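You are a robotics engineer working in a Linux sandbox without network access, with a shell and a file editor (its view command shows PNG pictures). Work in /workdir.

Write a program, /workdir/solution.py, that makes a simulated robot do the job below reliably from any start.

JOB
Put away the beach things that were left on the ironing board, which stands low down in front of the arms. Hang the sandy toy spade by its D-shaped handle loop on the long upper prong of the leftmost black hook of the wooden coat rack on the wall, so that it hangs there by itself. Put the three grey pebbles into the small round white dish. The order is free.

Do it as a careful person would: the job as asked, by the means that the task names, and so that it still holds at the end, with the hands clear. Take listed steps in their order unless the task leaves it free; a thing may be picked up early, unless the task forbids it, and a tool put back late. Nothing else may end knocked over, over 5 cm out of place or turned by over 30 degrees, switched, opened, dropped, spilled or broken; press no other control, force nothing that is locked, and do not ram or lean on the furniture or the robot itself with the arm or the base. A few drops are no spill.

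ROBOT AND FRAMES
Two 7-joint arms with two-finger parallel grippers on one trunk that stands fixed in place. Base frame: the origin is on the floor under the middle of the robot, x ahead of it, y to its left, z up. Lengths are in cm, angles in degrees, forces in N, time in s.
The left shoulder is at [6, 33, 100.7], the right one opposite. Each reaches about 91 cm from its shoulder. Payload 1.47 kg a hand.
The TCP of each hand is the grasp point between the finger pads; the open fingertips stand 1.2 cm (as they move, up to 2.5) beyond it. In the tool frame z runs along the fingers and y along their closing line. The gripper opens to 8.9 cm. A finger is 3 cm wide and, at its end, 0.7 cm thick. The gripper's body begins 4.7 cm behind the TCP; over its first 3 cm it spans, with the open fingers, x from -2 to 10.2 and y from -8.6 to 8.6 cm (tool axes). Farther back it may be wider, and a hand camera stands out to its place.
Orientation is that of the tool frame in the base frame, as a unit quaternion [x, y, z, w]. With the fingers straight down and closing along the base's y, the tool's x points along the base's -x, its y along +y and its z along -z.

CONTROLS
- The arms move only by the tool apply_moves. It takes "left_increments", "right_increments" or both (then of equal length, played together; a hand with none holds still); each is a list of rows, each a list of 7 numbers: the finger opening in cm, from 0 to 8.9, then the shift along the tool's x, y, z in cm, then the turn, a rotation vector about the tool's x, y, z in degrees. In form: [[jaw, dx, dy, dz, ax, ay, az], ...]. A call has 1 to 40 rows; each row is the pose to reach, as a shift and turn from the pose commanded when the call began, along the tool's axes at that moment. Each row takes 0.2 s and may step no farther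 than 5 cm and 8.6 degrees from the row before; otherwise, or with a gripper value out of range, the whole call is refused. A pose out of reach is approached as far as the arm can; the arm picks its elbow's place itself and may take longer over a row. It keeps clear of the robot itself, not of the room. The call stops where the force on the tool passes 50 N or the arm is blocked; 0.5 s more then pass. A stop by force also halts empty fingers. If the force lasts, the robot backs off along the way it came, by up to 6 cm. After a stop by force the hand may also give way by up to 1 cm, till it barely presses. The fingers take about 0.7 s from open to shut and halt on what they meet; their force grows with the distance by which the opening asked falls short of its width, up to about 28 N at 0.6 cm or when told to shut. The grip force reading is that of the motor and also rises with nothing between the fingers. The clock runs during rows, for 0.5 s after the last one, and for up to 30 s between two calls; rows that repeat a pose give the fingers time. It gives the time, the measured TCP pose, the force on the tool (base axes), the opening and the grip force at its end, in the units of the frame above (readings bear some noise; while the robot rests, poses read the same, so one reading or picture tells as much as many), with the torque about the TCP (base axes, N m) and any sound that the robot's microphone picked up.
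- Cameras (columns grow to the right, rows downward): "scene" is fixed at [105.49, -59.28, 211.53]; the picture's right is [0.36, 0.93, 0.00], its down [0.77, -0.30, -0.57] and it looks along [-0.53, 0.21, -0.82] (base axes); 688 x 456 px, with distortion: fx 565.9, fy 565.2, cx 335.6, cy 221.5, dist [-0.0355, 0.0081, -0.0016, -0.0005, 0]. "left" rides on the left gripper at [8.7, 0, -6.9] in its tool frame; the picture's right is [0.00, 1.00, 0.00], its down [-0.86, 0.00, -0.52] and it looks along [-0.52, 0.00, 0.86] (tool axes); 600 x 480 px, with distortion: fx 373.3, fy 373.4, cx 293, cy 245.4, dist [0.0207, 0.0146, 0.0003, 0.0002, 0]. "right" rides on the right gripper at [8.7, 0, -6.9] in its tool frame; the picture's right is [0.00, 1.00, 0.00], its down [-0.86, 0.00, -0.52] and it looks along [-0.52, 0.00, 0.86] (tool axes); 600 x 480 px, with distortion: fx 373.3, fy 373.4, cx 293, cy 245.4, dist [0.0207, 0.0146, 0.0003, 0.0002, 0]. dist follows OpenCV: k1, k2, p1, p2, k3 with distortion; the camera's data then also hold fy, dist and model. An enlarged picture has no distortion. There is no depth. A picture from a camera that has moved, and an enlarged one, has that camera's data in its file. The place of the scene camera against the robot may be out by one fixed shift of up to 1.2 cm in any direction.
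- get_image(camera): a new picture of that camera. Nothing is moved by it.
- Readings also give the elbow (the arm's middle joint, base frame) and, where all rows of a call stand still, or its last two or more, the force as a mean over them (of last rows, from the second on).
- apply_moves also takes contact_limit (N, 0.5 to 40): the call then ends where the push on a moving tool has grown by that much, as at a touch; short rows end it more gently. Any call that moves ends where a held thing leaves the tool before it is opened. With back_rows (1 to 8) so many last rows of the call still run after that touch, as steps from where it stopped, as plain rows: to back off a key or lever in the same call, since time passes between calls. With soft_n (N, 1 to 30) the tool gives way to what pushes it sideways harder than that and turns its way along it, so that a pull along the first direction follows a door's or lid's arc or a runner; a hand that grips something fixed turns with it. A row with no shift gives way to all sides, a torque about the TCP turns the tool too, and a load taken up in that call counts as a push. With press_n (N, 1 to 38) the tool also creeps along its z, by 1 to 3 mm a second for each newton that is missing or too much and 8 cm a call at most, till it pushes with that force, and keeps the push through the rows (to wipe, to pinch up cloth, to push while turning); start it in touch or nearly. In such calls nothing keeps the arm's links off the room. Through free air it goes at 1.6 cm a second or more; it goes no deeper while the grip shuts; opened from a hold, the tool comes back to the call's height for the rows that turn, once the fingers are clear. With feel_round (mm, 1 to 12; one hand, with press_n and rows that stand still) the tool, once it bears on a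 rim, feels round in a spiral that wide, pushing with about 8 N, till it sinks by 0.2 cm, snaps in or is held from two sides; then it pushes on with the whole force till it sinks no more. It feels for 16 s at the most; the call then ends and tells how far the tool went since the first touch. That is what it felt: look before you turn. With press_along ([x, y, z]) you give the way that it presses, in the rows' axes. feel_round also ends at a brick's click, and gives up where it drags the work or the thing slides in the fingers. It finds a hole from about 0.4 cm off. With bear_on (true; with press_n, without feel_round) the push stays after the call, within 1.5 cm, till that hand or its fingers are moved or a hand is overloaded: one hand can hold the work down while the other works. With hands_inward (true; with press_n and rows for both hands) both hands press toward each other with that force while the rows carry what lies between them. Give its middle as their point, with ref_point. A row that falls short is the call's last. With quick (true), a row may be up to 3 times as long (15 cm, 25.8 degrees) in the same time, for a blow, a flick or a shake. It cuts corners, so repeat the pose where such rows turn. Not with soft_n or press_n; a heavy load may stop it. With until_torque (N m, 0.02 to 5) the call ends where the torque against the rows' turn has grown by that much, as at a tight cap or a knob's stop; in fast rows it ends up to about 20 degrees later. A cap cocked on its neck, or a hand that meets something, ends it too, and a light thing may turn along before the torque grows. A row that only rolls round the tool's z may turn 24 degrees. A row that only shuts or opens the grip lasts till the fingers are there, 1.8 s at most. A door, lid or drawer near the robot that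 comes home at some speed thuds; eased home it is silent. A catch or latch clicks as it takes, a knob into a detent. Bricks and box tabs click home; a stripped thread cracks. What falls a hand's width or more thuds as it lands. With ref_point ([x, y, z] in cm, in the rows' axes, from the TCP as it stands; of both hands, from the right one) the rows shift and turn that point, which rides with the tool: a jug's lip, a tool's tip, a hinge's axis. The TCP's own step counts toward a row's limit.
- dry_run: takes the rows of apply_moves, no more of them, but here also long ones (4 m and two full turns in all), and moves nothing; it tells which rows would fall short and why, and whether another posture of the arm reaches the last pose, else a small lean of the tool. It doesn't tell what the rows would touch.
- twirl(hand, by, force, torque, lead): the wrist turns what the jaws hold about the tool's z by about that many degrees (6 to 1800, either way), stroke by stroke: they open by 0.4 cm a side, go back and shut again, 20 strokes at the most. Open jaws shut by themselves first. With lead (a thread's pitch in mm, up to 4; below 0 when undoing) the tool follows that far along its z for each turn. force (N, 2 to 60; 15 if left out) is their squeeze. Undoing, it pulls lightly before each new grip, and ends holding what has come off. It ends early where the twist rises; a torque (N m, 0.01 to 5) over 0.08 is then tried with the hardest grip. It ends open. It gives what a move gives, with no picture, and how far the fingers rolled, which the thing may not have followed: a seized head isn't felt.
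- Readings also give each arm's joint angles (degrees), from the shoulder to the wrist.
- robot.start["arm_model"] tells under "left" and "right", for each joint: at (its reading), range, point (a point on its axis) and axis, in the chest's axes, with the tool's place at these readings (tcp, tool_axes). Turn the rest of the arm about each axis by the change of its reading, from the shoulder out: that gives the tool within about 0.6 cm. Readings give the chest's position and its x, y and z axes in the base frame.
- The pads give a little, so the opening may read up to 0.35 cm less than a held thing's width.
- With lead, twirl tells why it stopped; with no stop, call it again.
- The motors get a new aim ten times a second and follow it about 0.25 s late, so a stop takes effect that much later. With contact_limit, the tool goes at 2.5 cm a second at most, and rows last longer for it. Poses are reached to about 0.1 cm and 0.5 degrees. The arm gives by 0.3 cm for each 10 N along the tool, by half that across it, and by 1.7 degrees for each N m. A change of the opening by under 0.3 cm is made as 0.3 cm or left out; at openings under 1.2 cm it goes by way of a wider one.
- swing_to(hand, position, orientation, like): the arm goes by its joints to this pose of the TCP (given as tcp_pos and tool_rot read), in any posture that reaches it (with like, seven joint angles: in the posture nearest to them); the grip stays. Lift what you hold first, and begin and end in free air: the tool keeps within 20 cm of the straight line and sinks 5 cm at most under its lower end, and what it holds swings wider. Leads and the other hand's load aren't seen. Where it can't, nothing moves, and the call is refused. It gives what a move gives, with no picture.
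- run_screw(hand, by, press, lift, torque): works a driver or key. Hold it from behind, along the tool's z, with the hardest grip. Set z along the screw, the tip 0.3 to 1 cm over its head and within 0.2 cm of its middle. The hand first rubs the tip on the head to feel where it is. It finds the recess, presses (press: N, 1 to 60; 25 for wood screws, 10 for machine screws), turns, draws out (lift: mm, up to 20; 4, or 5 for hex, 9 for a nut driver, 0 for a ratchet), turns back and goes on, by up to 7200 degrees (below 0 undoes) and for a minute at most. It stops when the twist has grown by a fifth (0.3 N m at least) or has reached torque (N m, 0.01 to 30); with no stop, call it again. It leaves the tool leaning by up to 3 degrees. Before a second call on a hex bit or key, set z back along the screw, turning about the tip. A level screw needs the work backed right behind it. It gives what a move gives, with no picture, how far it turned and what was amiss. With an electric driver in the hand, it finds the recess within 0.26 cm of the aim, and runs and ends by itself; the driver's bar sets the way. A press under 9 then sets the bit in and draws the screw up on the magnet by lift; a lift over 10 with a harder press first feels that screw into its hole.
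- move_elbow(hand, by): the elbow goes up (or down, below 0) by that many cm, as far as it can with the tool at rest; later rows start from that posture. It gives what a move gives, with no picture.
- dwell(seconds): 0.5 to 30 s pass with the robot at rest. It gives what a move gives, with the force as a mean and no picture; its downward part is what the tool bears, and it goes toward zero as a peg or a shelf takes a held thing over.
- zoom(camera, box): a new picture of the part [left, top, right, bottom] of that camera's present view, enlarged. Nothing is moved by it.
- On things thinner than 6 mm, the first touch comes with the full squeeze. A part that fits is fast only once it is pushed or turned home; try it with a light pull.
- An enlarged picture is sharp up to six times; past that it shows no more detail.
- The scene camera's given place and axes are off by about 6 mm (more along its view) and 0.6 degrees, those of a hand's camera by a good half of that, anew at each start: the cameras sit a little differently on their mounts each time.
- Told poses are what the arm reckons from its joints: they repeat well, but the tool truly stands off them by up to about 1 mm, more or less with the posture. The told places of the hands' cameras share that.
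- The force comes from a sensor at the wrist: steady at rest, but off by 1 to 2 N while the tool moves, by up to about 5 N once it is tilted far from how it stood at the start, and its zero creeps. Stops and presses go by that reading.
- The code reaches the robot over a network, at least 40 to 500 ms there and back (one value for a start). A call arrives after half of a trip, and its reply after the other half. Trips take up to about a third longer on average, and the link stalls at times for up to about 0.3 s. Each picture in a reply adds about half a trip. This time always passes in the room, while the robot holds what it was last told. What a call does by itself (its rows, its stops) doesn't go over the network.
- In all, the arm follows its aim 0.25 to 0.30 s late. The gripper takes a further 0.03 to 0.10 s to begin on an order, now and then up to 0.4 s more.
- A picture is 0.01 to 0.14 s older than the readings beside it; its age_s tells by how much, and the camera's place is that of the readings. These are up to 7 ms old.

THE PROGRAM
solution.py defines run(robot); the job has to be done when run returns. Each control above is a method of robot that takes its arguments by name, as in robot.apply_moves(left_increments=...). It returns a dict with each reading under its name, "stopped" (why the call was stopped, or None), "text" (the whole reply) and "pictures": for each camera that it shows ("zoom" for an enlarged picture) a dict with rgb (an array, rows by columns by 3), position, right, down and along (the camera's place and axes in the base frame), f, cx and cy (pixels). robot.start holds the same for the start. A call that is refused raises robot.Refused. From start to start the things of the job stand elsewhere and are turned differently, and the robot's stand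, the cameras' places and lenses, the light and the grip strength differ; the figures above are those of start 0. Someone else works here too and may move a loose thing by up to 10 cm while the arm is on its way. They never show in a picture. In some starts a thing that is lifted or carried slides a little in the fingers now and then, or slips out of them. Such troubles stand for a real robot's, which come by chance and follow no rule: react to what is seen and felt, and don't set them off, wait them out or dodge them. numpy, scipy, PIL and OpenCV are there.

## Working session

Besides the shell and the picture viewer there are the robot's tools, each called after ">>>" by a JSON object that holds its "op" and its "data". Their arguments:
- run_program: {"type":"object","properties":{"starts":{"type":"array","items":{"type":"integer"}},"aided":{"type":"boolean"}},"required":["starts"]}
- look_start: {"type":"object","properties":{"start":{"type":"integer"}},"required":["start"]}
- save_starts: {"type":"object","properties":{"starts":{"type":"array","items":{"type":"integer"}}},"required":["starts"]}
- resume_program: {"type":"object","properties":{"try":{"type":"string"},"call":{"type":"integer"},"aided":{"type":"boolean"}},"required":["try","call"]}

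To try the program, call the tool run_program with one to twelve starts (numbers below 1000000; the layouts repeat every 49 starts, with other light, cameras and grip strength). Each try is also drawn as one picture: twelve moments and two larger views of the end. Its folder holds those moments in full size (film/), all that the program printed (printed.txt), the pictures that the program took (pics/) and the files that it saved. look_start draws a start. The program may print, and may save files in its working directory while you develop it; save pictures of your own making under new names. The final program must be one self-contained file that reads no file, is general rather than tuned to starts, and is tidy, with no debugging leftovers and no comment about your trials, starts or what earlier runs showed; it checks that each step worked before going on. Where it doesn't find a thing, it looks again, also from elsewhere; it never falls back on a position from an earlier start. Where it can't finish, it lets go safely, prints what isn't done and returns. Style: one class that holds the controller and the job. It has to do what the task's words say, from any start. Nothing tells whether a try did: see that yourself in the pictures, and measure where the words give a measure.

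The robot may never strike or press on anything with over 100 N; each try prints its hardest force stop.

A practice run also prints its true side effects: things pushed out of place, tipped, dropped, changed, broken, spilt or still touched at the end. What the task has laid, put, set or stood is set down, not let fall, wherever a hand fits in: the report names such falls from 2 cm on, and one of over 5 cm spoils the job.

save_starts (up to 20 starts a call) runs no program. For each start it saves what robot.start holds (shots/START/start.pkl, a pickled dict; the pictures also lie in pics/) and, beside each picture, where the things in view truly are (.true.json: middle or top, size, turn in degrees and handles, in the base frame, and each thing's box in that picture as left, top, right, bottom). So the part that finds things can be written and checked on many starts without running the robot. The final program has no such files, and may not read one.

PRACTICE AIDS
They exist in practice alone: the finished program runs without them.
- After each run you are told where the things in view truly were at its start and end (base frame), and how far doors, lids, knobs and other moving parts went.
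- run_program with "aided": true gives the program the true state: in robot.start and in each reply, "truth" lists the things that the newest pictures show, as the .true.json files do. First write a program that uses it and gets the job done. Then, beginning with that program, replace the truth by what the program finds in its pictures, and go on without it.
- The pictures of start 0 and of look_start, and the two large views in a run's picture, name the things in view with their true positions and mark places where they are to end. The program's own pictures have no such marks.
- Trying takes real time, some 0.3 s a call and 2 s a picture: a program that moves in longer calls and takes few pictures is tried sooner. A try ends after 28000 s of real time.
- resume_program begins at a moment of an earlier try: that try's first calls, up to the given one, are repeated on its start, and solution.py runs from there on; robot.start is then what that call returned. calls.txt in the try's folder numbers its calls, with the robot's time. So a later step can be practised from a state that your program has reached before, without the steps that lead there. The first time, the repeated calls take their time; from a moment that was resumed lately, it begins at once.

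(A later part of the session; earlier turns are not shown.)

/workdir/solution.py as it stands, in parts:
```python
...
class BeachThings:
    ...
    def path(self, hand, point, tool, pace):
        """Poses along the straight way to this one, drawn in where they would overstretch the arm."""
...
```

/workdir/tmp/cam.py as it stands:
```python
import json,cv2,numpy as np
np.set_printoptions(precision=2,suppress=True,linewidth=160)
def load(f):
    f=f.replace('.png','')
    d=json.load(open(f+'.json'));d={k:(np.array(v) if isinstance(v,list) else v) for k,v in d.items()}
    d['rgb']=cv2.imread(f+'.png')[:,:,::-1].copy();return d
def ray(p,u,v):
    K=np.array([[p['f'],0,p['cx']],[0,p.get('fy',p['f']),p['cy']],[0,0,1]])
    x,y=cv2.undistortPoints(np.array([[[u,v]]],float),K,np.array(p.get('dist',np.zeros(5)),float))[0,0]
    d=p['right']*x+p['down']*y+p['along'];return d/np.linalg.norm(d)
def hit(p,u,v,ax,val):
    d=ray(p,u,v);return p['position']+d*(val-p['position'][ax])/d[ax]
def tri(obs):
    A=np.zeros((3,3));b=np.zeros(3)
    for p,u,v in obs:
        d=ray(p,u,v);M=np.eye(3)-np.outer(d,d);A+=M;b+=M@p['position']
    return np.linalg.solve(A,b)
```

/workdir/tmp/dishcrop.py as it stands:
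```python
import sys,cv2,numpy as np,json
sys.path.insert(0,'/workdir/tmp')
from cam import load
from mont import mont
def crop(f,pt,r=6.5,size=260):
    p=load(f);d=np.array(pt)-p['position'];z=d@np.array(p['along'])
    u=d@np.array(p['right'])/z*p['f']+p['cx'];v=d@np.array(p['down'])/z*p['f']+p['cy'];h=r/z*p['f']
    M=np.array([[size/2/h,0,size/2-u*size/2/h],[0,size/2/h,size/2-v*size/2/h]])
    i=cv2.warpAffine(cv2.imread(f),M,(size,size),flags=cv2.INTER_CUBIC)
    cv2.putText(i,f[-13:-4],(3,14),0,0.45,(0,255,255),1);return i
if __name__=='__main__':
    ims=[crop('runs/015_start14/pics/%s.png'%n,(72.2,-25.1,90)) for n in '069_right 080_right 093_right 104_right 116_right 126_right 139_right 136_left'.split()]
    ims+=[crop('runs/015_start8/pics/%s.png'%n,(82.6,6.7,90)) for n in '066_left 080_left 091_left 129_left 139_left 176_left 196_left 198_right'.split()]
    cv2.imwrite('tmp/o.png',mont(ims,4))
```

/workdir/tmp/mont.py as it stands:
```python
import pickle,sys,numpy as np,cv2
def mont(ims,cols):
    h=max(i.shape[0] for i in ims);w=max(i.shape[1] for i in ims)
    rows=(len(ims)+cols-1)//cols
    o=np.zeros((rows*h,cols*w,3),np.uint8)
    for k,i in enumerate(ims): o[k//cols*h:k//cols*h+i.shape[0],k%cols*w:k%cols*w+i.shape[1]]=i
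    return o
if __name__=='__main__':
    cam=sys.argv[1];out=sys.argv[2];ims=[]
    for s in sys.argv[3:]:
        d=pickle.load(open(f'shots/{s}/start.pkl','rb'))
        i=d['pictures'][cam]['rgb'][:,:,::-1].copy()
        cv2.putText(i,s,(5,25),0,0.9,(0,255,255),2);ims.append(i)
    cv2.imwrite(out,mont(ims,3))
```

>>> {"op": "run_program", "data": {"starts": [772562,204029,597219,897488,588931,881020,730753,264571,716434,175474,930329,818580]}}

```text
start 772562: the program ran to its end; ended at 311 s after 153 calls; force stops 0; side effects: none; picture: runs/022_start772562/film.png
truly, at the start (base frame, cm): sand spade middle [55.0, -6.5, 88.7], turned 0.0 degrees; left coat rack hook top [35.0, -64.5, 161.8], turned 180.0 degrees; beach pebble middle [64.1, -18.5, 88.8], turned -124.0 degrees; ramekin middle [80.1, -4.8, 90.0], turned -158.0 degrees; beach pebble middle [81.3, 11.1, 88.8], turned -92.0 degrees; beach pebble middle [81.8, -19.1, 88.8], turned 22.0 degrees; right key safe code wheel middle [48.6, -63.3, 128.5], turned to 0.0 degrees (shut 0.0, open 324.0); key safe door middle [53.0, -63.4, 120.2], turned to -0.0 degrees (shut 0.0, open 95.0); middle key safe code wheel middle [53.0, -63.3, 128.5], turned to 0.0 degrees (shut 0.0, open 324.0); left key safe code wheel middle [57.4, -63.3, 128.5], turned to 0.0 degrees (shut 0.0, open 324.0)
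truly, at the end (base frame, cm): sand spade middle [35.0, -58.5, 148.1], turned -1.0 degrees; left coat rack hook top [35.0, -64.5, 161.8], turned 180.0 degrees; beach pebble middle [80.9, -5.0, 89.4], turned 166.0 degrees; ramekin middle [80.0, -5.1, 90.0], turned -155.0 degrees; beach pebble middle [81.7, -4.4, 91.0], turned -97.0 degrees; beach pebble middle [78.1, -6.0, 90.0], turned -26.0 degrees; right key safe code wheel middle [48.6, -63.3, 128.5], turned to 0.0 degrees (shut 0.0, open 324.0); key safe door middle [53.0, -63.4, 120.2], turned to -0.0 degrees (shut 0.0, open 95.0); middle key safe code wheel middle [53.0, -63.3, 128.5], turned to 0.0 degrees (shut 0.0, open 324.0); left key safe code wheel middle [57.4, -63.3, 128.5], turned to 0.0 degrees (shut 0.0, open 324.0)
truly, parts that move: right key safe code wheel turns from 0 (shut) to 324 (open) degrees: 0 at the start, 0 to 0 on the way, 0 at the end; key safe door turns from 0 (shut) to 95 (open) degrees: -0 at the start, -0 to -0 on the way, -0 at the end; middle key safe code wheel turns from 0 (shut) to 324 (open) degrees: 0 at the start, 0 to 0 on the way, 0 at the end; left key safe code wheel turns from 0 (shut) to 324 (open) degrees: 0 at the start, 0 to 0 on the way, 0 at the end; fuse box cover turns from 0 (shut) to 100 (open) degrees: -0 at the start, -0 to -0 on the way, -0 at the end
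The spade hangs on the leftmost hook and the pebbles are in the dish.

start 204029: the program ran to its end; ended at 280 s after 136 calls; force stops 0; side effects: none; picture: runs/022_start204029/film.png
truly, at the start (base frame, cm): sand spade middle [60.0, -1.5, 88.7], turned 0.0 degrees; left coat rack hook top [40.0, -59.5, 161.8], turned 180.0 degrees; beach pebble middle [76.9, -12.8, 88.8], turned 47.0 degrees; ramekin middle [77.1, 0.6, 90.0], turned -77.0 degrees; beach pebble middle [78.5, 13.3, 88.8], turned -148.0 degrees; beach pebble middle [70.0, -19.2, 88.8], turned -115.0 degrees; right key safe code wheel middle [53.6, -58.3, 128.5], turned to 0.0 degrees (shut 0.0, open 324.0); key safe door middle [58.0, -58.4, 120.2], turned to -0.0 degrees (shut 0.0, open 95.0); middle key safe code wheel middle [58.0, -58.3, 128.5], turned to 0.0 degrees (shut 0.0, open 324.0); left key safe code wheel middle [62.4, -58.3, 128.5], turned to 0.0 degrees (shut 0.0, open 324.0)
truly, at the end (base frame, cm): sand spade middle [40.0, -53.3, 148.1], turned 2.0 degrees; left coat rack hook top [40.0, -59.5, 161.8], turned 180.0 degrees; beach pebble middle [75.5, 1.4, 90.1], turned -11.0 degrees; ramekin middle [77.1, 0.8, 90.0], turned -76.0 degrees; beach pebble middle [78.2, 0.5, 89.4], turned -168.0 degrees; beach pebble middle [77.4, -1.4, 90.6], turned -118.0 degrees; right key safe code wheel middle [53.6, -58.3, 128.5], turned to 0.0 degrees (shut 0.0, open 324.0); middle key safe code wheel middle [58.0, -58.3, 128.5], turned to 0.0 degrees (shut 0.0, open 324.0); key safe door middle [58.0, -58.4, 120.2], turned to -0.0 degrees (shut 0.0, open 95.0); left key safe code wheel middle [62.4, -58.3, 128.5], turned to 0.0 degrees (shut 0.0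, open 324.0)
truly, parts that move: right key safe code wheel turns from 0 (shut) to 324 (open) degrees: 0 at the start, 0 to 0 on the way, 0 at the end; key safe door turns from 0 (shut) to 95 (open) degrees: -0 at the start, -0 to -0 on the way, -0 at the end; middle key safe code wheel turns from 0 (shut) to 324 (open) degrees: 0 at the start, 0 to 0 on the way, 0 at the end; left key safe code wheel turns from 0 (shut) to 324 (open) degrees: 0 at the start, 0 to 0 on the way, 0 at the end; fuse box cover turns from 0 (shut) to 100 (open) degrees: -0 at the start, -0 to -0 on the way, -0 at the end
The spade hangs on the leftmost hook and the pebbles are in the dish.

start 597219: the program ran to its end; ended at 295 s after 136 calls; force stops 0; side effects: none; picture: runs/022_start597219/film.png
truly, at the start (base frame, cm): sand spade middle [45.0, -11.5, 88.7], turned 0.0 degrees; left coat rack hook top [25.0, -69.5, 161.8], turned 180.0 degrees; beach pebble middle [67.2, -1.9, 88.8], turned 148.0 degrees; ramekin middle [65.2, -14.9, 90.0], turned 40.0 degrees; beach pebble middle [56.2, 3.9, 88.8], turned 132.0 degrees; beach pebble middle [65.8, -28.8, 88.8], turned 84.0 degrees; right key safe code wheel middle [38.6, -68.3, 128.5], turned to 0.0 degrees (shut 0.0, open 324.0); key safe door middle [43.0, -68.4, 120.2], turned to -0.0 degrees (shut 0.0, open 95.0); middle key safe code wheel middle [43.0, -68.3, 128.5], turned to 0.0 degrees (shut 0.0, open 324.0); left key safe code wheel middle [47.4, -68.3, 128.5], turned to 0.0 degrees (shut 0.0, open 324.0)
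truly, at the end (base frame, cm): sand spade middle [25.1, -63.4, 148.1], turned -1.0 degrees; left coat rack hook top [25.0, -69.5, 161.8], turned 180.0 degrees; beach pebble middle [64.5, -16.9, 90.5], turned 45.0 degrees; ramekin middle [65.2, -15.1, 90.0], turned 39.0 degrees; beach pebble middle [66.8, -15.4, 89.4], turned 6.0 degrees; beach pebble middle [63.8, -14.1, 89.9], turned 35.0 degrees; right key safe code wheel middle [38.6, -68.3, 128.5], turned to 0.0 degrees (shut 0.0, open 324.0); middle key safe code wheel middle [43.0, -68.3, 128.5], turned to 0.0 degrees (shut 0.0, open 324.0); key safe door middle [43.0, -68.4, 120.2], turned to -0.0 degrees (shut 0.0, open 95.0); left key safe code wheel middle [47.4, -68.3, 128.5], turned to 0.0 degrees (shut 0.0, open 324.0)
truly, parts that move: right key safe code wheel turns from 0 (shut) to 324 (open) degrees: 0 at the start, 0 to 0 on the way, 0 at the end; key safe door turns from 0 (shut) to 95 (open) degrees: -0 at the start, -0 to -0 on the way, -0 at the end; middle key safe code wheel turns from 0 (shut) to 324 (open) degrees: 0 at the start, 0 to 0 on the way, 0 at the end; left key safe code wheel turns from 0 (shut) to 324 (open) degrees: 0 at the start, 0 to 0 on the way, 0 at the end; fuse box cover turns from 0 (shut) to 100 (open) degrees: -0 at the start, -0 to -0 on the way, -0 at the end
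The spade hangs on the leftmost hook and the pebbles are in the dish.

start 897488: the program ran to its end; ended at 321 s after 146 calls; force stops 0; side effects: none; picture: runs/022_start897488/film.png
truly, at the start (base frame, cm): sand spade middle [60.0, -1.5, 88.7], turned 0.0 degrees; left coat rack hook top [40.0, -59.5, 161.8], turned 180.0 degrees; beach pebble middle [84.2, -5.0, 88.8], turned 63.0 degrees; ramekin middle [72.2, 9.2, 90.0], turned -83.0 degrees; beach pebble middle [54.5, 25.1, 88.8], turned 82.0 degrees; beach pebble middle [73.5, -20.0, 88.8], turned 160.0 degrees; right key safe code wheel middle [53.6, -58.3, 128.5], turned to 0.0 degrees (shut 0.0, open 324.0); key safe door middle [58.0, -58.4, 120.2], turned to -0.0 degrees (shut 0.0, open 95.0); middle key safe code wheel middle [58.0, -58.3, 128.5], turned to 0.0 degrees (shut 0.0, open 324.0); left key safe code wheel middle [62.4, -58.3, 128.5], turned to 0.0 degrees (shut 0.0, open 324.0)
truly, at the end (base frame, cm): sand spade middle [39.9, -53.6, 148.1], turned -1.0 degrees; left coat rack hook top [40.0, -59.5, 161.8], turned 180.0 degrees; beach pebble middle [72.9, 6.7, 90.2], turned 10.0 degrees; ramekin middle [72.2, 9.2, 90.0], turned -84.0 degrees; beach pebble middle [73.8, 9.1, 89.4], turned 175.0 degrees; beach pebble middle [70.5, 9.6, 89.8], turned -145.0 degrees; right key safe code wheel middle [53.6, -58.3, 128.5], turned to 0.0 degrees (shut 0.0, open 324.0); key safe door middle [58.0, -58.4, 120.2], turned to -0.0 degrees (shut 0.0, open 95.0); middle key safe code wheel middle [58.0, -58.3, 128.5], turned to 0.0 degrees (shut 0.0, open 324.0); left key safe code wheel middle [62.4, -58.3, 128.5], turned to 0.0 degrees (shut 0.0, open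 324.0)
truly, parts that move: right key safe code wheel turns from 0 (shut) to 324 (open) degrees: 0 at the start, 0 to 0 on the way, 0 at the end; key safe door turns from 0 (shut) to 95 (open) degrees: -0 at the start, -0 to -0 on the way, -0 at the end; middle key safe code wheel turns from 0 (shut) to 324 (open) degrees: 0 at the start, 0 to 0 on the way, 0 at the end; left key safe code wheel turns from 0 (shut) to 324 (open) degrees: 0 at the start, 0 to 0 on the way, 0 at the end; fuse box cover turns from 0 (shut) to 100 (open) degrees: -0 at the start, -0 to -0 on the way, -0 at the end
The spade hangs on the leftmost hook and the pebbles are in the dish.

start 588931: the program ran to its end; ended at 284 s after 139 calls; force stops 0; side effects: none; picture: runs/022_start588931/film.png
truly, at the start (base frame, cm): sand spade middle [55.0, -11.5, 88.7], turned 0.0 degrees; left coat rack hook top [35.0, -69.5, 161.8], turned 180.0 degrees; beach pebble middle [72.8, -21.9, 88.8], turned 36.0 degrees; ramekin middle [68.6, 8.9, 90.0], turned 93.0 degrees; beach pebble middle [48.0, 15.7, 88.8], turned -141.0 degrees; beach pebble middle [64.3, -22.5, 88.8], turned -152.0 degrees; right key safe code wheel middle [48.6, -68.3, 128.5], turned to 0.0 degrees (shut 0.0, open 324.0); key safe door middle [53.0, -68.4, 120.2], turned to -0.0 degrees (shut 0.0, open 95.0); middle key safe code wheel middle [53.0, -68.3, 128.5], turned to 0.0 degrees (shut 0.0, open 324.0); left key safe code wheel middle [57.4, -68.3, 128.5], turned to 0.0 degrees (shut 0.0, open 324.0)
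truly, at the end (base frame, cm): sand spade middle [34.9, -63.4, 148.1], turned 4.0 degrees; left coat rack hook top [35.0, -69.5, 161.8], turned 180.0 degrees; beach pebble middle [67.2, 9.7, 90.0], turned -13.0 degrees; ramekin middle [68.7, 8.9, 90.0], turned 91.0 degrees; beach pebble middle [70.1, 8.6, 89.4], turned -171.0 degrees; beach pebble middle [69.6, 7.2, 90.6], turned 121.0 degrees; right key safe code wheel middle [48.6, -68.3, 128.5], turned to 0.0 degrees (shut 0.0, open 324.0); middle key safe code wheel middle [53.0, -68.3, 128.5], turned to 0.0 degrees (shut 0.0, open 324.0); key safe door middle [53.0, -68.4, 120.2], turned to -0.0 degrees (shut 0.0, open 95.0)
truly, parts that move: right key safe code wheel turns from 0 (shut) to 324 (open) degrees: 0 at the start, 0 to 0 on the way, 0 at the end; key safe door turns from 0 (shut) to 95 (open) degrees: -0 at the start, -0 to -0 on the way, -0 at the end; middle key safe code wheel turns from 0 (shut) to 324 (open) degrees: 0 at the start, 0 to 0 on the way, 0 at the end; left key safe code wheel turns from 0 (shut) to 324 (open) degrees: 0 at the start, 0 to 0 on the way, 0 at the end; fuse box oven breaker turns from -28 (shut) to 28 (open) degrees: 28 at the start, 28 to 28 on the way, 28 at the end; fuse box cover turns from 0 (shut) to 100 (open) degrees: -0 at the start, -0 to -0 on the way, -0 at the end
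The spade hangs on the leftmost hook and the pebbles are in the dish.

start 881020: the program ran to its end; ended at 290 s after 125 calls; force stops 0; side effects: none; picture: runs/022_start881020/film.png
truly, at the start (base frame, cm): sand spade middle [55.0, -11.5, 88.7], turned 0.0 degrees; left coat rack hook top [35.0, -69.5, 161.8], turned 180.0 degrees; beach pebble middle [72.8, -21.9, 88.8], turned 36.0 degrees; ramekin middle [68.6, 8.9, 90.0], turned 93.0 degrees; beach pebble middle [48.0, 15.7, 88.8], turned -141.0 degrees; beach pebble middle [64.3, -22.5, 88.8], turned -152.0 degrees; right key safe code wheel middle [48.6, -68.3, 128.5], turned to 0.0 degrees (shut 0.0, open 324.0); key safe door middle [53.0, -68.4, 120.2], turned to -0.0 degrees (shut 0.0, open 95.0); middle key safe code wheel middle [53.0, -68.3, 128.5], turned to 0.0 degrees (shut 0.0, open 324.0); left key safe code wheel middle [57.4, -68.3, 128.5], turned to 0.0 degrees (shut 0.0, open 324.0)
truly, at the end (base frame, cm): sand spade middle [35.1, -63.7, 148.1], turned -5.0 degrees; left coat rack hook top [35.0, -69.5, 161.8], turned 180.0 degrees; beach pebble middle [67.2, 9.8, 90.0], turned -13.0 degrees; ramekin middle [68.7, 9.0, 90.0], turned 92.0 degrees; beach pebble middle [70.1, 8.7, 89.4], turned -170.0 degrees; beach pebble middle [69.4, 7.3, 90.6], turned 129.0 degrees; right key safe code wheel middle [48.6, -68.3, 128.5], turned to 0.0 degrees (shut 0.0, open 324.0); middle key safe code wheel middle [53.0, -68.3, 128.5], turned to 0.0 degrees (shut 0.0, open 324.0); key safe door middle [53.0, -68.4, 120.2], turned to -0.0 degrees (shut 0.0, open 95.0)
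truly, parts that move: right key safe code wheel turns from 0 (shut) to 324 (open) degrees: 0 at the start, 0 to 0 on the way, 0 at the end; key safe door turns from 0 (shut) to 95 (open) degrees: -0 at the start, -0 to -0 on the way, -0 at the end; middle key safe code wheel turns from 0 (shut) to 324 (open) degrees: 0 at the start, 0 to 0 on the way, 0 at the end; left key safe code wheel turns from 0 (shut) to 324 (open) degrees: 0 at the start, 0 to 0 on the way, 0 at the end; fuse box cover turns from 0 (shut) to 100 (open) degrees: -0 at the start, -0 to -0 on the way, -0 at the end
The spade hangs on the leftmost hook and the pebbles are in the dish.

start 730753: the program ran to its end; ended at 331 s after 163 calls; force stops 0; side effects: none; picture: runs/022_start730753/film.png
truly, at the start (base frame, cm): sand spade middle [60.0, -1.5, 88.7], turned 0.0 degrees; left coat rack hook top [40.0, -59.5, 161.8], turned 180.0 degrees; beach pebble middle [76.2, -10.6, 88.8], turned -58.0 degrees; ramekin middle [80.3, 15.8, 90.0], turned 55.0 degrees; beach pebble middle [69.5, 22.8, 88.8], turned -173.0 degrees; beach pebble middle [82.9, -16.7, 88.8], turned -115.0 degrees; right key safe code wheel middle [53.6, -58.3, 128.5], turned to 0.0 degrees (shut 0.0, open 324.0); key safe door middle [58.0, -58.4, 120.2], turned to -0.0 degrees (shut 0.0, open 95.0); middle key safe code wheel middle [58.0, -58.3, 128.5], turned to 0.0 degrees (shut 0.0, open 324.0); left key safe code wheel middle [62.4, -58.3, 128.5], turned to 0.0 degrees (shut 0.0, open 324.0)
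truly, at the end (base frame, cm): sand spade middle [40.0, -53.3, 148.1], turned -1.0 degrees; left coat rack hook top [40.0, -59.5, 161.8], turned 180.0 degrees; beach pebble middle [78.8, 16.7, 90.1], turned -28.0 degrees; ramekin middle [80.3, 15.9, 90.0], turned 55.0 degrees; beach pebble middle [81.5, 15.4, 89.4], turned -168.0 degrees; beach pebble middle [81.3, 18.4, 90.2], turned -17.0 degrees; right key safe code wheel middle [53.6, -58.3, 128.5], turned to 0.0 degrees (shut 0.0, open 324.0); middle key safe code wheel middle [58.0, -58.3, 128.5], turned to 0.0 degrees (shut 0.0, open 324.0); key safe door middle [58.0, -58.4, 120.2], turned to -0.0 degrees (shut 0.0, open 95.0); left key safe code wheel middle [62.4, -58.3, 128.5], turned to 0.0 degrees (shut 0.0, open 324.0)
truly, parts that move: right key safe code wheel turns from 0 (shut) to 324 (open) degrees: 0 at the start, 0 to 0 on the way, 0 at the end; key safe door turns from 0 (shut) to 95 (open) degrees: -0 at the start, -0 to -0 on the way, -0 at the end; middle key safe code wheel turns from 0 (shut) to 324 (open) degrees: 0 at the start, 0 to 0 on the way, 0 at the end; left key safe code wheel turns from 0 (shut) to 324 (open) degrees: 0 at the start, 0 to 0 on the way, 0 at the end; fuse box cover turns from 0 (shut) to 100 (open) degrees: -0 at the start, -0 to -0 on the way, -0 at the end
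The spade hangs on the leftmost hook and the pebbles are in the dish.

start 264571: the program ran to its end; ended at 274 s after 137 calls; force stops 0; side effects: none; picture: runs/022_start264571/film.png
truly, at the start (base frame, cm): sand spade middle [55.0, -1.5, 88.7], turned 0.0 degrees; left coat rack hook top [35.0, -59.5, 161.8], turned 180.0 degrees; beach pebble middle [80.2, -18.4, 88.8], turned 135.0 degrees; ramekin middle [67.9, 15.9, 90.0], turned 112.0 degrees; beach pebble middle [67.3, 33.6, 88.8], turned -3.0 degrees; beach pebble middle [75.9, -8.7, 88.8], turned -129.0 degrees; right key safe code wheel middle [48.6, -58.3, 128.5], turned to 0.0 degrees (shut 0.0, open 324.0); key safe door middle [53.0, -58.4, 120.2], turned to -0.0 degrees (shut 0.0, open 95.0); middle key safe code wheel middle [53.0, -58.3, 128.5], turned to 0.0 degrees (shut 0.0, open 324.0); left key safe code wheel middle [57.4, -58.3, 128.5], turned to 0.0 degrees (shut 0.0, open 324.0)
truly, at the end (base frame, cm): sand spade middle [35.1, -53.5, 148.1], turned -6.0 degrees; left coat rack hook top [35.0, -59.5, 161.8], turned 180.0 degrees; beach pebble middle [68.0, 13.8, 90.3], turned -127.0 degrees; ramekin middle [68.0, 15.7, 90.0], turned 109.0 degrees; beach pebble middle [69.5, 15.9, 89.4], turned 9.0 degrees; beach pebble middle [65.9, 16.3, 89.8], turned -126.0 degrees; right key safe code wheel middle [48.6, -58.3, 128.5], turned to 0.0 degrees (shut 0.0, open 324.0); key safe door middle [53.0, -58.4, 120.2], turned to -0.0 degrees (shut 0.0, open 95.0); middle key safe code wheel middle [53.0, -58.3, 128.5], turned to 0.0 degrees (shut 0.0, open 324.0); left key safe code wheel middle [57.4, -58.3, 128.5], turned to 0.0 degrees (shut 0.0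, open 324.0)
truly, parts that move: right key safe code wheel turns from 0 (shut) to 324 (open) degrees: 0 at the start, 0 to 0 on the way, 0 at the end; key safe door turns from 0 (shut) to 95 (open) degrees: -0 at the start, -0 to -0 on the way, -0 at the end; middle key safe code wheel turns from 0 (shut) to 324 (open) degrees: 0 at the start, 0 to 0 on the way, 0 at the end; left key safe code wheel turns from 0 (shut) to 324 (open) degrees: 0 at the start, 0 to 0 on the way, 0 at the end; fuse box cover turns from 0 (shut) to 100 (open) degrees: -0 at the start, -0 to -0 on the way, -0 at the end
The spade hangs on the leftmost hook and the pebbles are in the dish.

start 716434: the program ran to its end; ended at 269 s after 137 calls; force stops 0; side effects: none; picture: runs/022_start716434/film.png
truly, at the start (base frame, cm): sand spade middle [55.0, -11.5, 88.7], turned 0.0 degrees; left coat rack hook top [35.0, -69.5, 161.8], turned 180.0 degrees; beach pebble middle [77.3, -21.8, 88.8], turned 121.0 degrees; ramekin middle [74.3, 3.1, 90.0], turned 38.0 degrees; beach pebble middle [64.3, 13.3, 88.8], turned -41.0 degrees; beach pebble middle [63.9, -29.5, 88.8], turned -147.0 degrees; right key safe code wheel middle [48.6, -68.3, 128.5], turned to 0.0 degrees (shut 0.0, open 324.0); key safe door middle [53.0, -68.4, 120.2], turned to -0.0 degrees (shut 0.0, open 95.0); middle key safe code wheel middle [53.0, -68.3, 128.5], turned to 0.0 degrees (shut 0.0, open 324.0); left key safe code wheel middle [57.4, -68.3, 128.5], turned to 0.0 degrees (shut 0.0, open 324.0)
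truly, at the end (base frame, cm): sand spade middle [35.1, -63.5, 148.1], turned 0.0 degrees; left coat rack hook top [35.0, -69.5, 161.8], turned 180.0 degrees; beach pebble middle [74.7, 1.2, 90.7], turned -118.0 degrees; ramekin middle [74.1, 3.0, 90.0], turned 36.0 degrees; beach pebble middle [75.6, 2.8, 89.4], turned -18.0 degrees; beach pebble middle [72.4, 4.0, 89.8], turned -138.0 degrees; right key safe code wheel middle [48.6, -68.3, 128.5], turned to 0.0 degrees (shut 0.0, open 324.0); middle key safe code wheel middle [53.0, -68.3, 128.5], turned to 0.0 degrees (shut 0.0, open 324.0); key safe door middle [53.0, -68.4, 120.2], turned to -0.0 degrees (shut 0.0, open 95.0)
truly, parts that move: right key safe code wheel turns from 0 (shut) to 324 (open) degrees: 0 at the start, 0 to 0 on the way, 0 at the end; key safe door turns from 0 (shut) to 95 (open) degrees: -0 at the start, -0 to -0 on the way, -0 at the end; middle key safe code wheel turns from 0 (shut) to 324 (open) degrees: 0 at the start, 0 to 0 on the way, 0 at the end; left key safe code wheel turns from 0 (shut) to 324 (open) degrees: 0 at the start, 0 to 0 on the way, 0 at the end; fuse box cover turns from 0 (shut) to 100 (open) degrees: -0 at the start, -0 to -0 on the way, -0 at the end
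The spade hangs on the leftmost hook and the pebbles are in the dish.

start 175474: the program ran to its end; ended at 254 s after 127 calls; force stops 0; side effects: none; picture: runs/022_start175474/film.png
truly, at the start (base frame, cm): sand spade middle [55.0, -11.5, 88.7], turned 0.0 degrees; left coat rack hook top [35.0, -69.5, 161.8], turned 180.0 degrees; beach pebble middle [77.3, -21.8, 88.8], turned 121.0 degrees; ramekin middle [74.3, 3.1, 90.0], turned 38.0 degrees; beach pebble middle [64.3, 13.3, 88.8], turned -41.0 degrees; beach pebble middle [63.9, -29.5, 88.8], turned -147.0 degrees; right key safe code wheel middle [48.6, -68.3, 128.5], turned to 0.0 degrees (shut 0.0, open 324.0); key safe door middle [53.0, -68.4, 120.2], turned to -0.0 degrees (shut 0.0, open 95.0); middle key safe code wheel middle [53.0, -68.3, 128.5], turned to 0.0 degrees (shut 0.0, open 324.0); left key safe code wheel middle [57.4, -68.3, 128.5], turned to 0.0 degrees (shut 0.0, open 324.0)
truly, at the end (base frame, cm): sand spade middle [35.0, -63.4, 148.1], turned 1.0 degrees; left coat rack hook top [35.0, -69.5, 161.8], turned 180.0 degrees; beach pebble middle [72.5, 2.5, 89.9], turned 150.0 degrees; ramekin middle [74.3, 3.2, 90.0], turned 38.0 degrees; beach pebble middle [75.6, 3.1, 89.4], turned -4.0 degrees; beach pebble middle [75.3, 1.8, 91.5], turned -86.0 degrees; right key safe code wheel middle [48.6, -68.3, 128.5], turned to 0.0 degrees (shut 0.0, open 324.0); middle key safe code wheel middle [53.0, -68.3, 128.5], turned to 0.0 degrees (shut 0.0, open 324.0); key safe door middle [53.0, -68.4, 120.2], turned to -0.0 degrees (shut 0.0, open 95.0)
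truly, parts that move: right key safe code wheel turns from 0 (shut) to 324 (open) degrees: 0 at the start, 0 to 0 on the way, 0 at the end; key safe door turns from 0 (shut) to 95 (open) degrees: -0 at the start, -0 to -0 on the way, -0 at the end; middle key safe code wheel turns from 0 (shut) to 324 (open) degrees: 0 at the start, 0 to 0 on the way, 0 at the end; left key safe code wheel turns from 0 (shut) to 324 (open) degrees: 0 at the start, 0 to 0 on the way, 0 at the end; fuse box cover turns from 0 (shut) to 100 (open) degrees: -0 at the start, -0 to -0 on the way, -0 at the end
The spade hangs on the leftmost hook and the pebbles are in the dish.

start 930329: the program ran to its end; ended at 254 s after 133 calls; force stops 0; side effects: none; picture: runs/022_start930329/film.png
truly, at the start (base frame, cm): sand spade middle [50.0, -6.5, 88.7], turned 0.0 degrees; left coat rack hook top [30.0, -64.5, 161.8], turned 180.0 degrees; beach pebble middle [74.5, -16.3, 88.8], turned 27.0 degrees; ramekin middle [62.2, 8.0, 90.0], turned -70.0 degrees; beach pebble middle [75.4, -5.5, 88.8], turned -121.0 degrees; beach pebble middle [65.8, -22.6, 88.8], turned -178.0 degrees; right key safe code wheel middle [43.6, -63.3, 128.5], turned to 0.0 degrees (shut 0.0, open 324.0); key safe door middle [48.0, -63.4, 120.2], turned to -0.0 degrees (shut 0.0, open 95.0); middle key safe code wheel middle [48.0, -63.3, 128.5], turned to 0.0 degrees (shut 0.0, open 324.0); left key safe code wheel middle [52.4, -63.3, 128.5], turned to 0.0 degrees (shut 0.0, open 324.0)
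truly, at the end (base frame, cm): sand spade middle [30.1, -58.6, 148.1], turned -5.0 degrees; left coat rack hook top [30.0, -64.5, 161.8], turned 180.0 degrees; beach pebble middle [61.4, 6.5, 89.8], turned -51.0 degrees; ramekin middle [62.5, 8.0, 90.0], turned -71.0 degrees; beach pebble middle [62.4, 9.9, 90.2], turned -95.0 degrees; beach pebble middle [63.8, 8.3, 89.4], turned -171.0 degrees; right key safe code wheel middle [43.6, -63.3, 128.5], turned to 0.0 degrees (shut 0.0, open 324.0); middle key safe code wheel middle [48.0, -63.3, 128.5], turned to 0.0 degrees (shut 0.0, open 324.0); key safe door middle [48.0, -63.4, 120.2], turned to -0.0 degrees (shut 0.0, open 95.0); left key safe code wheel middle [52.4, -63.3, 128.5], turned to 0.0 degrees (shut 0.0, open 324.0)
truly, parts that move: right key safe code wheel turns from 0 (shut) to 324 (open) degrees: 0 at the start, 0 to 0 on the way, 0 at the end; key safe door turns from 0 (shut) to 95 (open) degrees: -0 at the start, -0 to -0 on the way, -0 at the end; middle key safe code wheel turns from 0 (shut) to 324 (open) degrees: 0 at the start, 0 to 0 on the way, 0 at the end; left key safe code wheel turns from 0 (shut) to 324 (open) degrees: 0 at the start, 0 to 0 on the way, 0 at the end; fuse box cover turns from 0 (shut) to 100 (open) degrees: -0 at the start, -0 to -0 on the way, -0 at the end
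The spade hangs on the leftmost hook and the pebbles are in the dish.

start 818580: the program ran to its end; ended at 227 s after 123 calls; force stops 0; side effects: none; picture: runs/022_start818580/film.png
truly, at the start (base frame, cm): sand spade middle [50.0, -1.5, 88.7], turned 0.0 degrees; left coat rack hook top [30.0, -59.5, 161.8], turned 180.0 degrees; beach pebble middle [75.7, -10.2, 88.8], turned 18.0 degrees; ramekin middle [66.3, -4.1, 90.0], turned 92.0 degrees; beach pebble middle [64.0, 7.5, 88.8], turned 91.0 degrees; beach pebble middle [75.4, -19.7, 88.8], turned 69.0 degrees; right key safe code wheel middle [43.6, -58.3, 128.5], turned to 0.0 degrees (shut 0.0, open 324.0); key safe door middle [48.0, -58.4, 120.2], turned to -0.0 degrees (shut 0.0, open 95.0); middle key safe code wheel middle [48.0, -58.3, 128.5], turned to 0.0 degrees (shut 0.0, open 324.0); left key safe code wheel middle [52.4, -58.3, 128.5], turned to 0.0 degrees (shut 0.0, open 324.0)
truly, at the end (base frame, cm): sand spade middle [30.0, -53.5, 148.1], turned -2.0 degrees; left coat rack hook top [30.0, -59.5, 161.8], turned 180.0 degrees; beach pebble middle [67.3, -6.2, 90.3], turned 15.0 degrees; ramekin middle [66.5, -4.1, 90.0], turned 92.0 degrees; beach pebble middle [67.9, -3.7, 89.4], turned 20.0 degrees; beach pebble middle [64.9, -3.6, 90.2], turned 43.0 degrees; right key safe code wheel middle [43.6, -58.3, 128.5], turned to 0.0 degrees (shut 0.0, open 324.0); key safe door middle [48.0, -58.4, 120.2], turned to -0.0 degrees (shut 0.0, open 95.0); middle key safe code wheel middle [48.0, -58.3, 128.5], turned to 0.0 degrees (shut 0.0, open 324.0); left key safe code wheel middle [52.4, -58.3, 128.5], turned to 0.0 degrees (shut 0.0, open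 324.0)
truly, parts that move: right key safe code wheel turns from 0 (shut) to 324 (open) degrees: 0 at the start, 0 to 0 on the way, 0 at the end; key safe door turns from 0 (shut) to 95 (open) degrees: -0 at the start, -0 to -0 on the way, -0 at the end; middle key safe code wheel turns from 0 (shut) to 324 (open) degrees: 0 at the start, 0 to 0 on the way, 0 at the end; left key safe code wheel turns from 0 (shut) to 324 (open) degrees: 0 at the start, 0 to 0 on the way, 0 at the end; fuse box oven breaker turns from -28 (shut) to 28 (open) degrees: 28 at the start, 28 to 28 on the way, 28 at the end; fuse box cover turns from 0 (shut) to 100 (open) degrees: -0 at the start, -0 to -0 on the way, -0 at the end; fuse box sockets breaker turns from -28 (shut) to 28 (open) degrees: 28 at the start, 28 to 28 on the way, 28 at the end
The spade hangs on the leftmost hook and the pebbles are in the dish.
```

```bash
cd /workdir && cmp solution.py runs/022_start772562/solution.py && echo same; ls -a runs/022_start772562 | tr '\n' ' '; echo; cut -d' ' -f4- runs/022_start*/calls.txt | sort | uniq -c | sort -rn | head; cat $(ls runs/022_start772562/pics/*.json | tail -1) | head -c 700; echo; python3 - <<'E'
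import sys,glob; sys.path.insert(0,'/workdir/tmp')
from dishcrop import *
T={772562:((35,-64.5),(80,-5.1)),204029:((40,-59.5),(77.1,.8)),597219:((25,-69.5),(65.2,-15.1)),897488:((40,-59.5),(72.2,9.2)),588931:((35,-69.5),(68.7,8.9)),881020:((35,-69.5),(68.7,9)),730753:((40,-59.5),(80.3,15.9)),264571:((35,-59.5),(68,15.7)),716434:((35,-69.5),(74.1,3)),175474:((35,-69.5),(74.3,3.2)),930329:((30,-64.5),(62.5,8)),818580:((30,-59.5),(66.5,-4.1))}
H=[];D=[]
for s,(h,d) in T.items():
    pics=sorted(glob.glob(f'runs/022_start{s}/pics/*.png'))[3:]
    P=[load(p) for p in pics]
    wall=[p for p,q in zip(pics,P) if q['along'][1]<-0.6 and q['position'][2]>135]
    i=crop(wall[-1],(h[0],h[1]+1,155),r=9,size=200); cv2.putText(i,str(s),(3,192),0,0.5,(0,255,255),1); H.append(i)
    k=min(range(len(P)-4,len(P)),key=lambda k:np.linalg.norm(np.array(P[k]['position'])[:2]-d))
    D.append(crop(pics[k],(*d,90.3),r=5.5,size=200))
cv2.imwrite('tmp/o.png',mont(H[:6]+D[:6]+H[6:]+D[6:],6))
E
```

```text
same
. .. calls.txt film film.png pics printed.txt solution.py 
   1182 apply_moves
    434 get_image
     39 swing_to
{"position": [64.25, -16.99, 135.95], "right": [-0.0042, -1.0, 0.0035], "down": [-0.9918, 0.0045, 0.1282], "along": [-0.1282, -0.0029, -0.9918], "f": 373.3, "cx": 293.0, "cy": 245.4, "fy": 373.4, "dist": [0.0207, 0.0146, 0.0003, 0.0002, 0], "model": "radial", "age_s": 0.046}
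```

View /workdir/tmp/o.png

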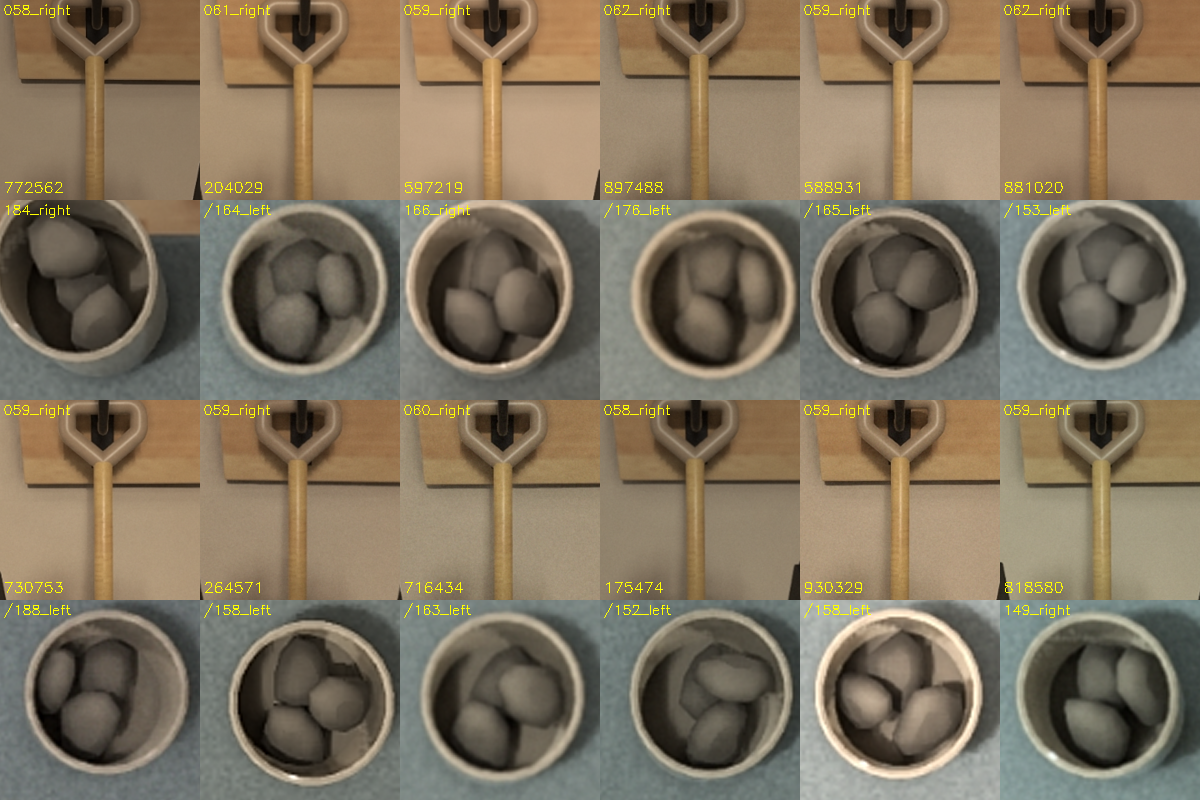

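```bash
cd /workdir; ls -d runs/022*; for d in runs/022*; do cmp $d/solution.py solution.py && echo same; done | sort | uniq -c; d=$(ls -d runs/022* | head -1); ls $d; wc -l $d/calls.txt; cut -c1-170 $d/calls.txt | head -170; cat $d/printed.txt
```

```text
runs/022_start175474
runs/022_start204029
runs/022_start264571
runs/022_start588931
runs/022_start597219
runs/022_start716434
runs/022_start730753
runs/022_start772562
runs/022_start818580
runs/022_start881020
runs/022_start897488
runs/022_start930329
     12 same
calls.txt
film
film.png
pics
printed.txt
solution.py
127 runs/022_start175474/calls.txt
1 3.5 s swing_to
2 7.5 s swing_to
3 10.4 s apply_moves
4 10.6 s get_image
5 12.3 s apply_moves
6 12.4 s get_image
7 16.0 s apply_moves
8 16.1 s get_image
9 17.9 s apply_moves
10 18.1 s get_image
11 22.5 s apply_moves
12 25.5 s apply_moves
13 25.8 s get_image
14 29.4 s apply_moves
15 33.1 s apply_moves
16 35.1 s apply_moves
17 40.9 s apply_moves
18 42.0 s apply_moves
19 42.1 s get_image
20 44.9 s apply_moves
21 45.1 s get_image
22 47.5 s apply_moves
23 47.6 s get_image
24 50.3 s apply_moves
25 50.5 s get_image
26 52.0 s apply_moves
27 57.7 s apply_moves
28 57.9 s get_image
29 59.1 s apply_moves
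30 64.0 s apply_moves
31 66.1 s apply_moves
32 67.6 s apply_moves
33 73.1 s apply_moves
34 73.2 s get_image
35 78.9 s apply_moves
36 79.1 s get_image
37 80.1 s apply_moves
38 84.2 s apply_moves
39 84.3 s get_image
40 86.4 s apply_moves
41 89.0 s apply_moves
42 90.3 s apply_moves
43 91.6 s apply_moves
44 94.6 s apply_moves
45 94.7 s get_image
46 96.5 s apply_moves
47 101.8 s apply_moves
48 103.3 s swing_to
49 106.0 s apply_moves
50 106.1 s get_image
51 108.3 s apply_moves
52 108.5 s get_image
53 111.3 s apply_moves
54 114.1 s apply_moves
55 114.3 s get_image
56 116.0 s apply_moves
57 119.5 s apply_moves
58 120.5 s apply_moves
59 122.0 s apply_moves
60 124.5 s apply_moves
61 124.7 s get_image
62 126.3 s apply_moves
63 131.8 s apply_moves
64 134.3 s apply_moves
65 135.4 s apply_moves
66 136.9 s apply_moves
67 141.5 s apply_moves
68 144.2 s apply_moves
69 144.3 s get_image
70 146.4 s apply_moves
71 146.6 s get_image
72 149.6 s apply_moves
73 153.1 s apply_moves
74 153.2 s get_image
75 154.3 s apply_moves
76 157.9 s apply_moves
77 159.2 s apply_moves
78 160.7 s apply_moves
79 163.5 s apply_moves
80 163.7 s get_image
81 165.2 s apply_moves
82 170.3 s apply_moves
83 171.4 s apply_moves
84 172.9 s apply_moves
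85 177.7 s apply_moves
86 180.4 s apply_moves
87 180.5 s get_image
88 182.7 s apply_moves
89 182.9 s get_image
90 185.9 s apply_moves
91 188.9 s apply_moves
92 189.0 s get_image
93 190.1 s apply_moves
94 193.6 s apply_moves
95 195.4 s apply_moves
96 196.9 s apply_moves
97 200.0 s apply_moves
98 200.1 s get_image
99 201.8 s apply_moves
100 205.6 s apply_moves
101 206.7 s apply_moves
102 209.2 s apply_moves
103 209.3 s get_image
104 211.1 s apply_moves
105 214.8 s apply_moves
106 215.9 s apply_moves
107 217.4 s apply_moves
108 217.6 s get_image
109 219.1 s apply_moves
110 222.4 s apply_moves
111 223.5 s apply_moves
112 225.6 s apply_moves
113 230.3 s apply_moves
114 233.0 s apply_moves
115 233.1 s get_image
116 235.3 s apply_moves
117 235.4 s get_image
118 238.3 s apply_moves
119 238.4 s get_image
120 241.0 s apply_moves
121 241.2 s get_image
122 244.4 s apply_moves
123 244.5 s get_image
124 246.5 s apply_moves
125 246.6 s get_image
126 250.4 s apply_moves
127 253.9 s apply_moves
The spade hangs on the leftmost hook and the pebbles are in the dish.
```

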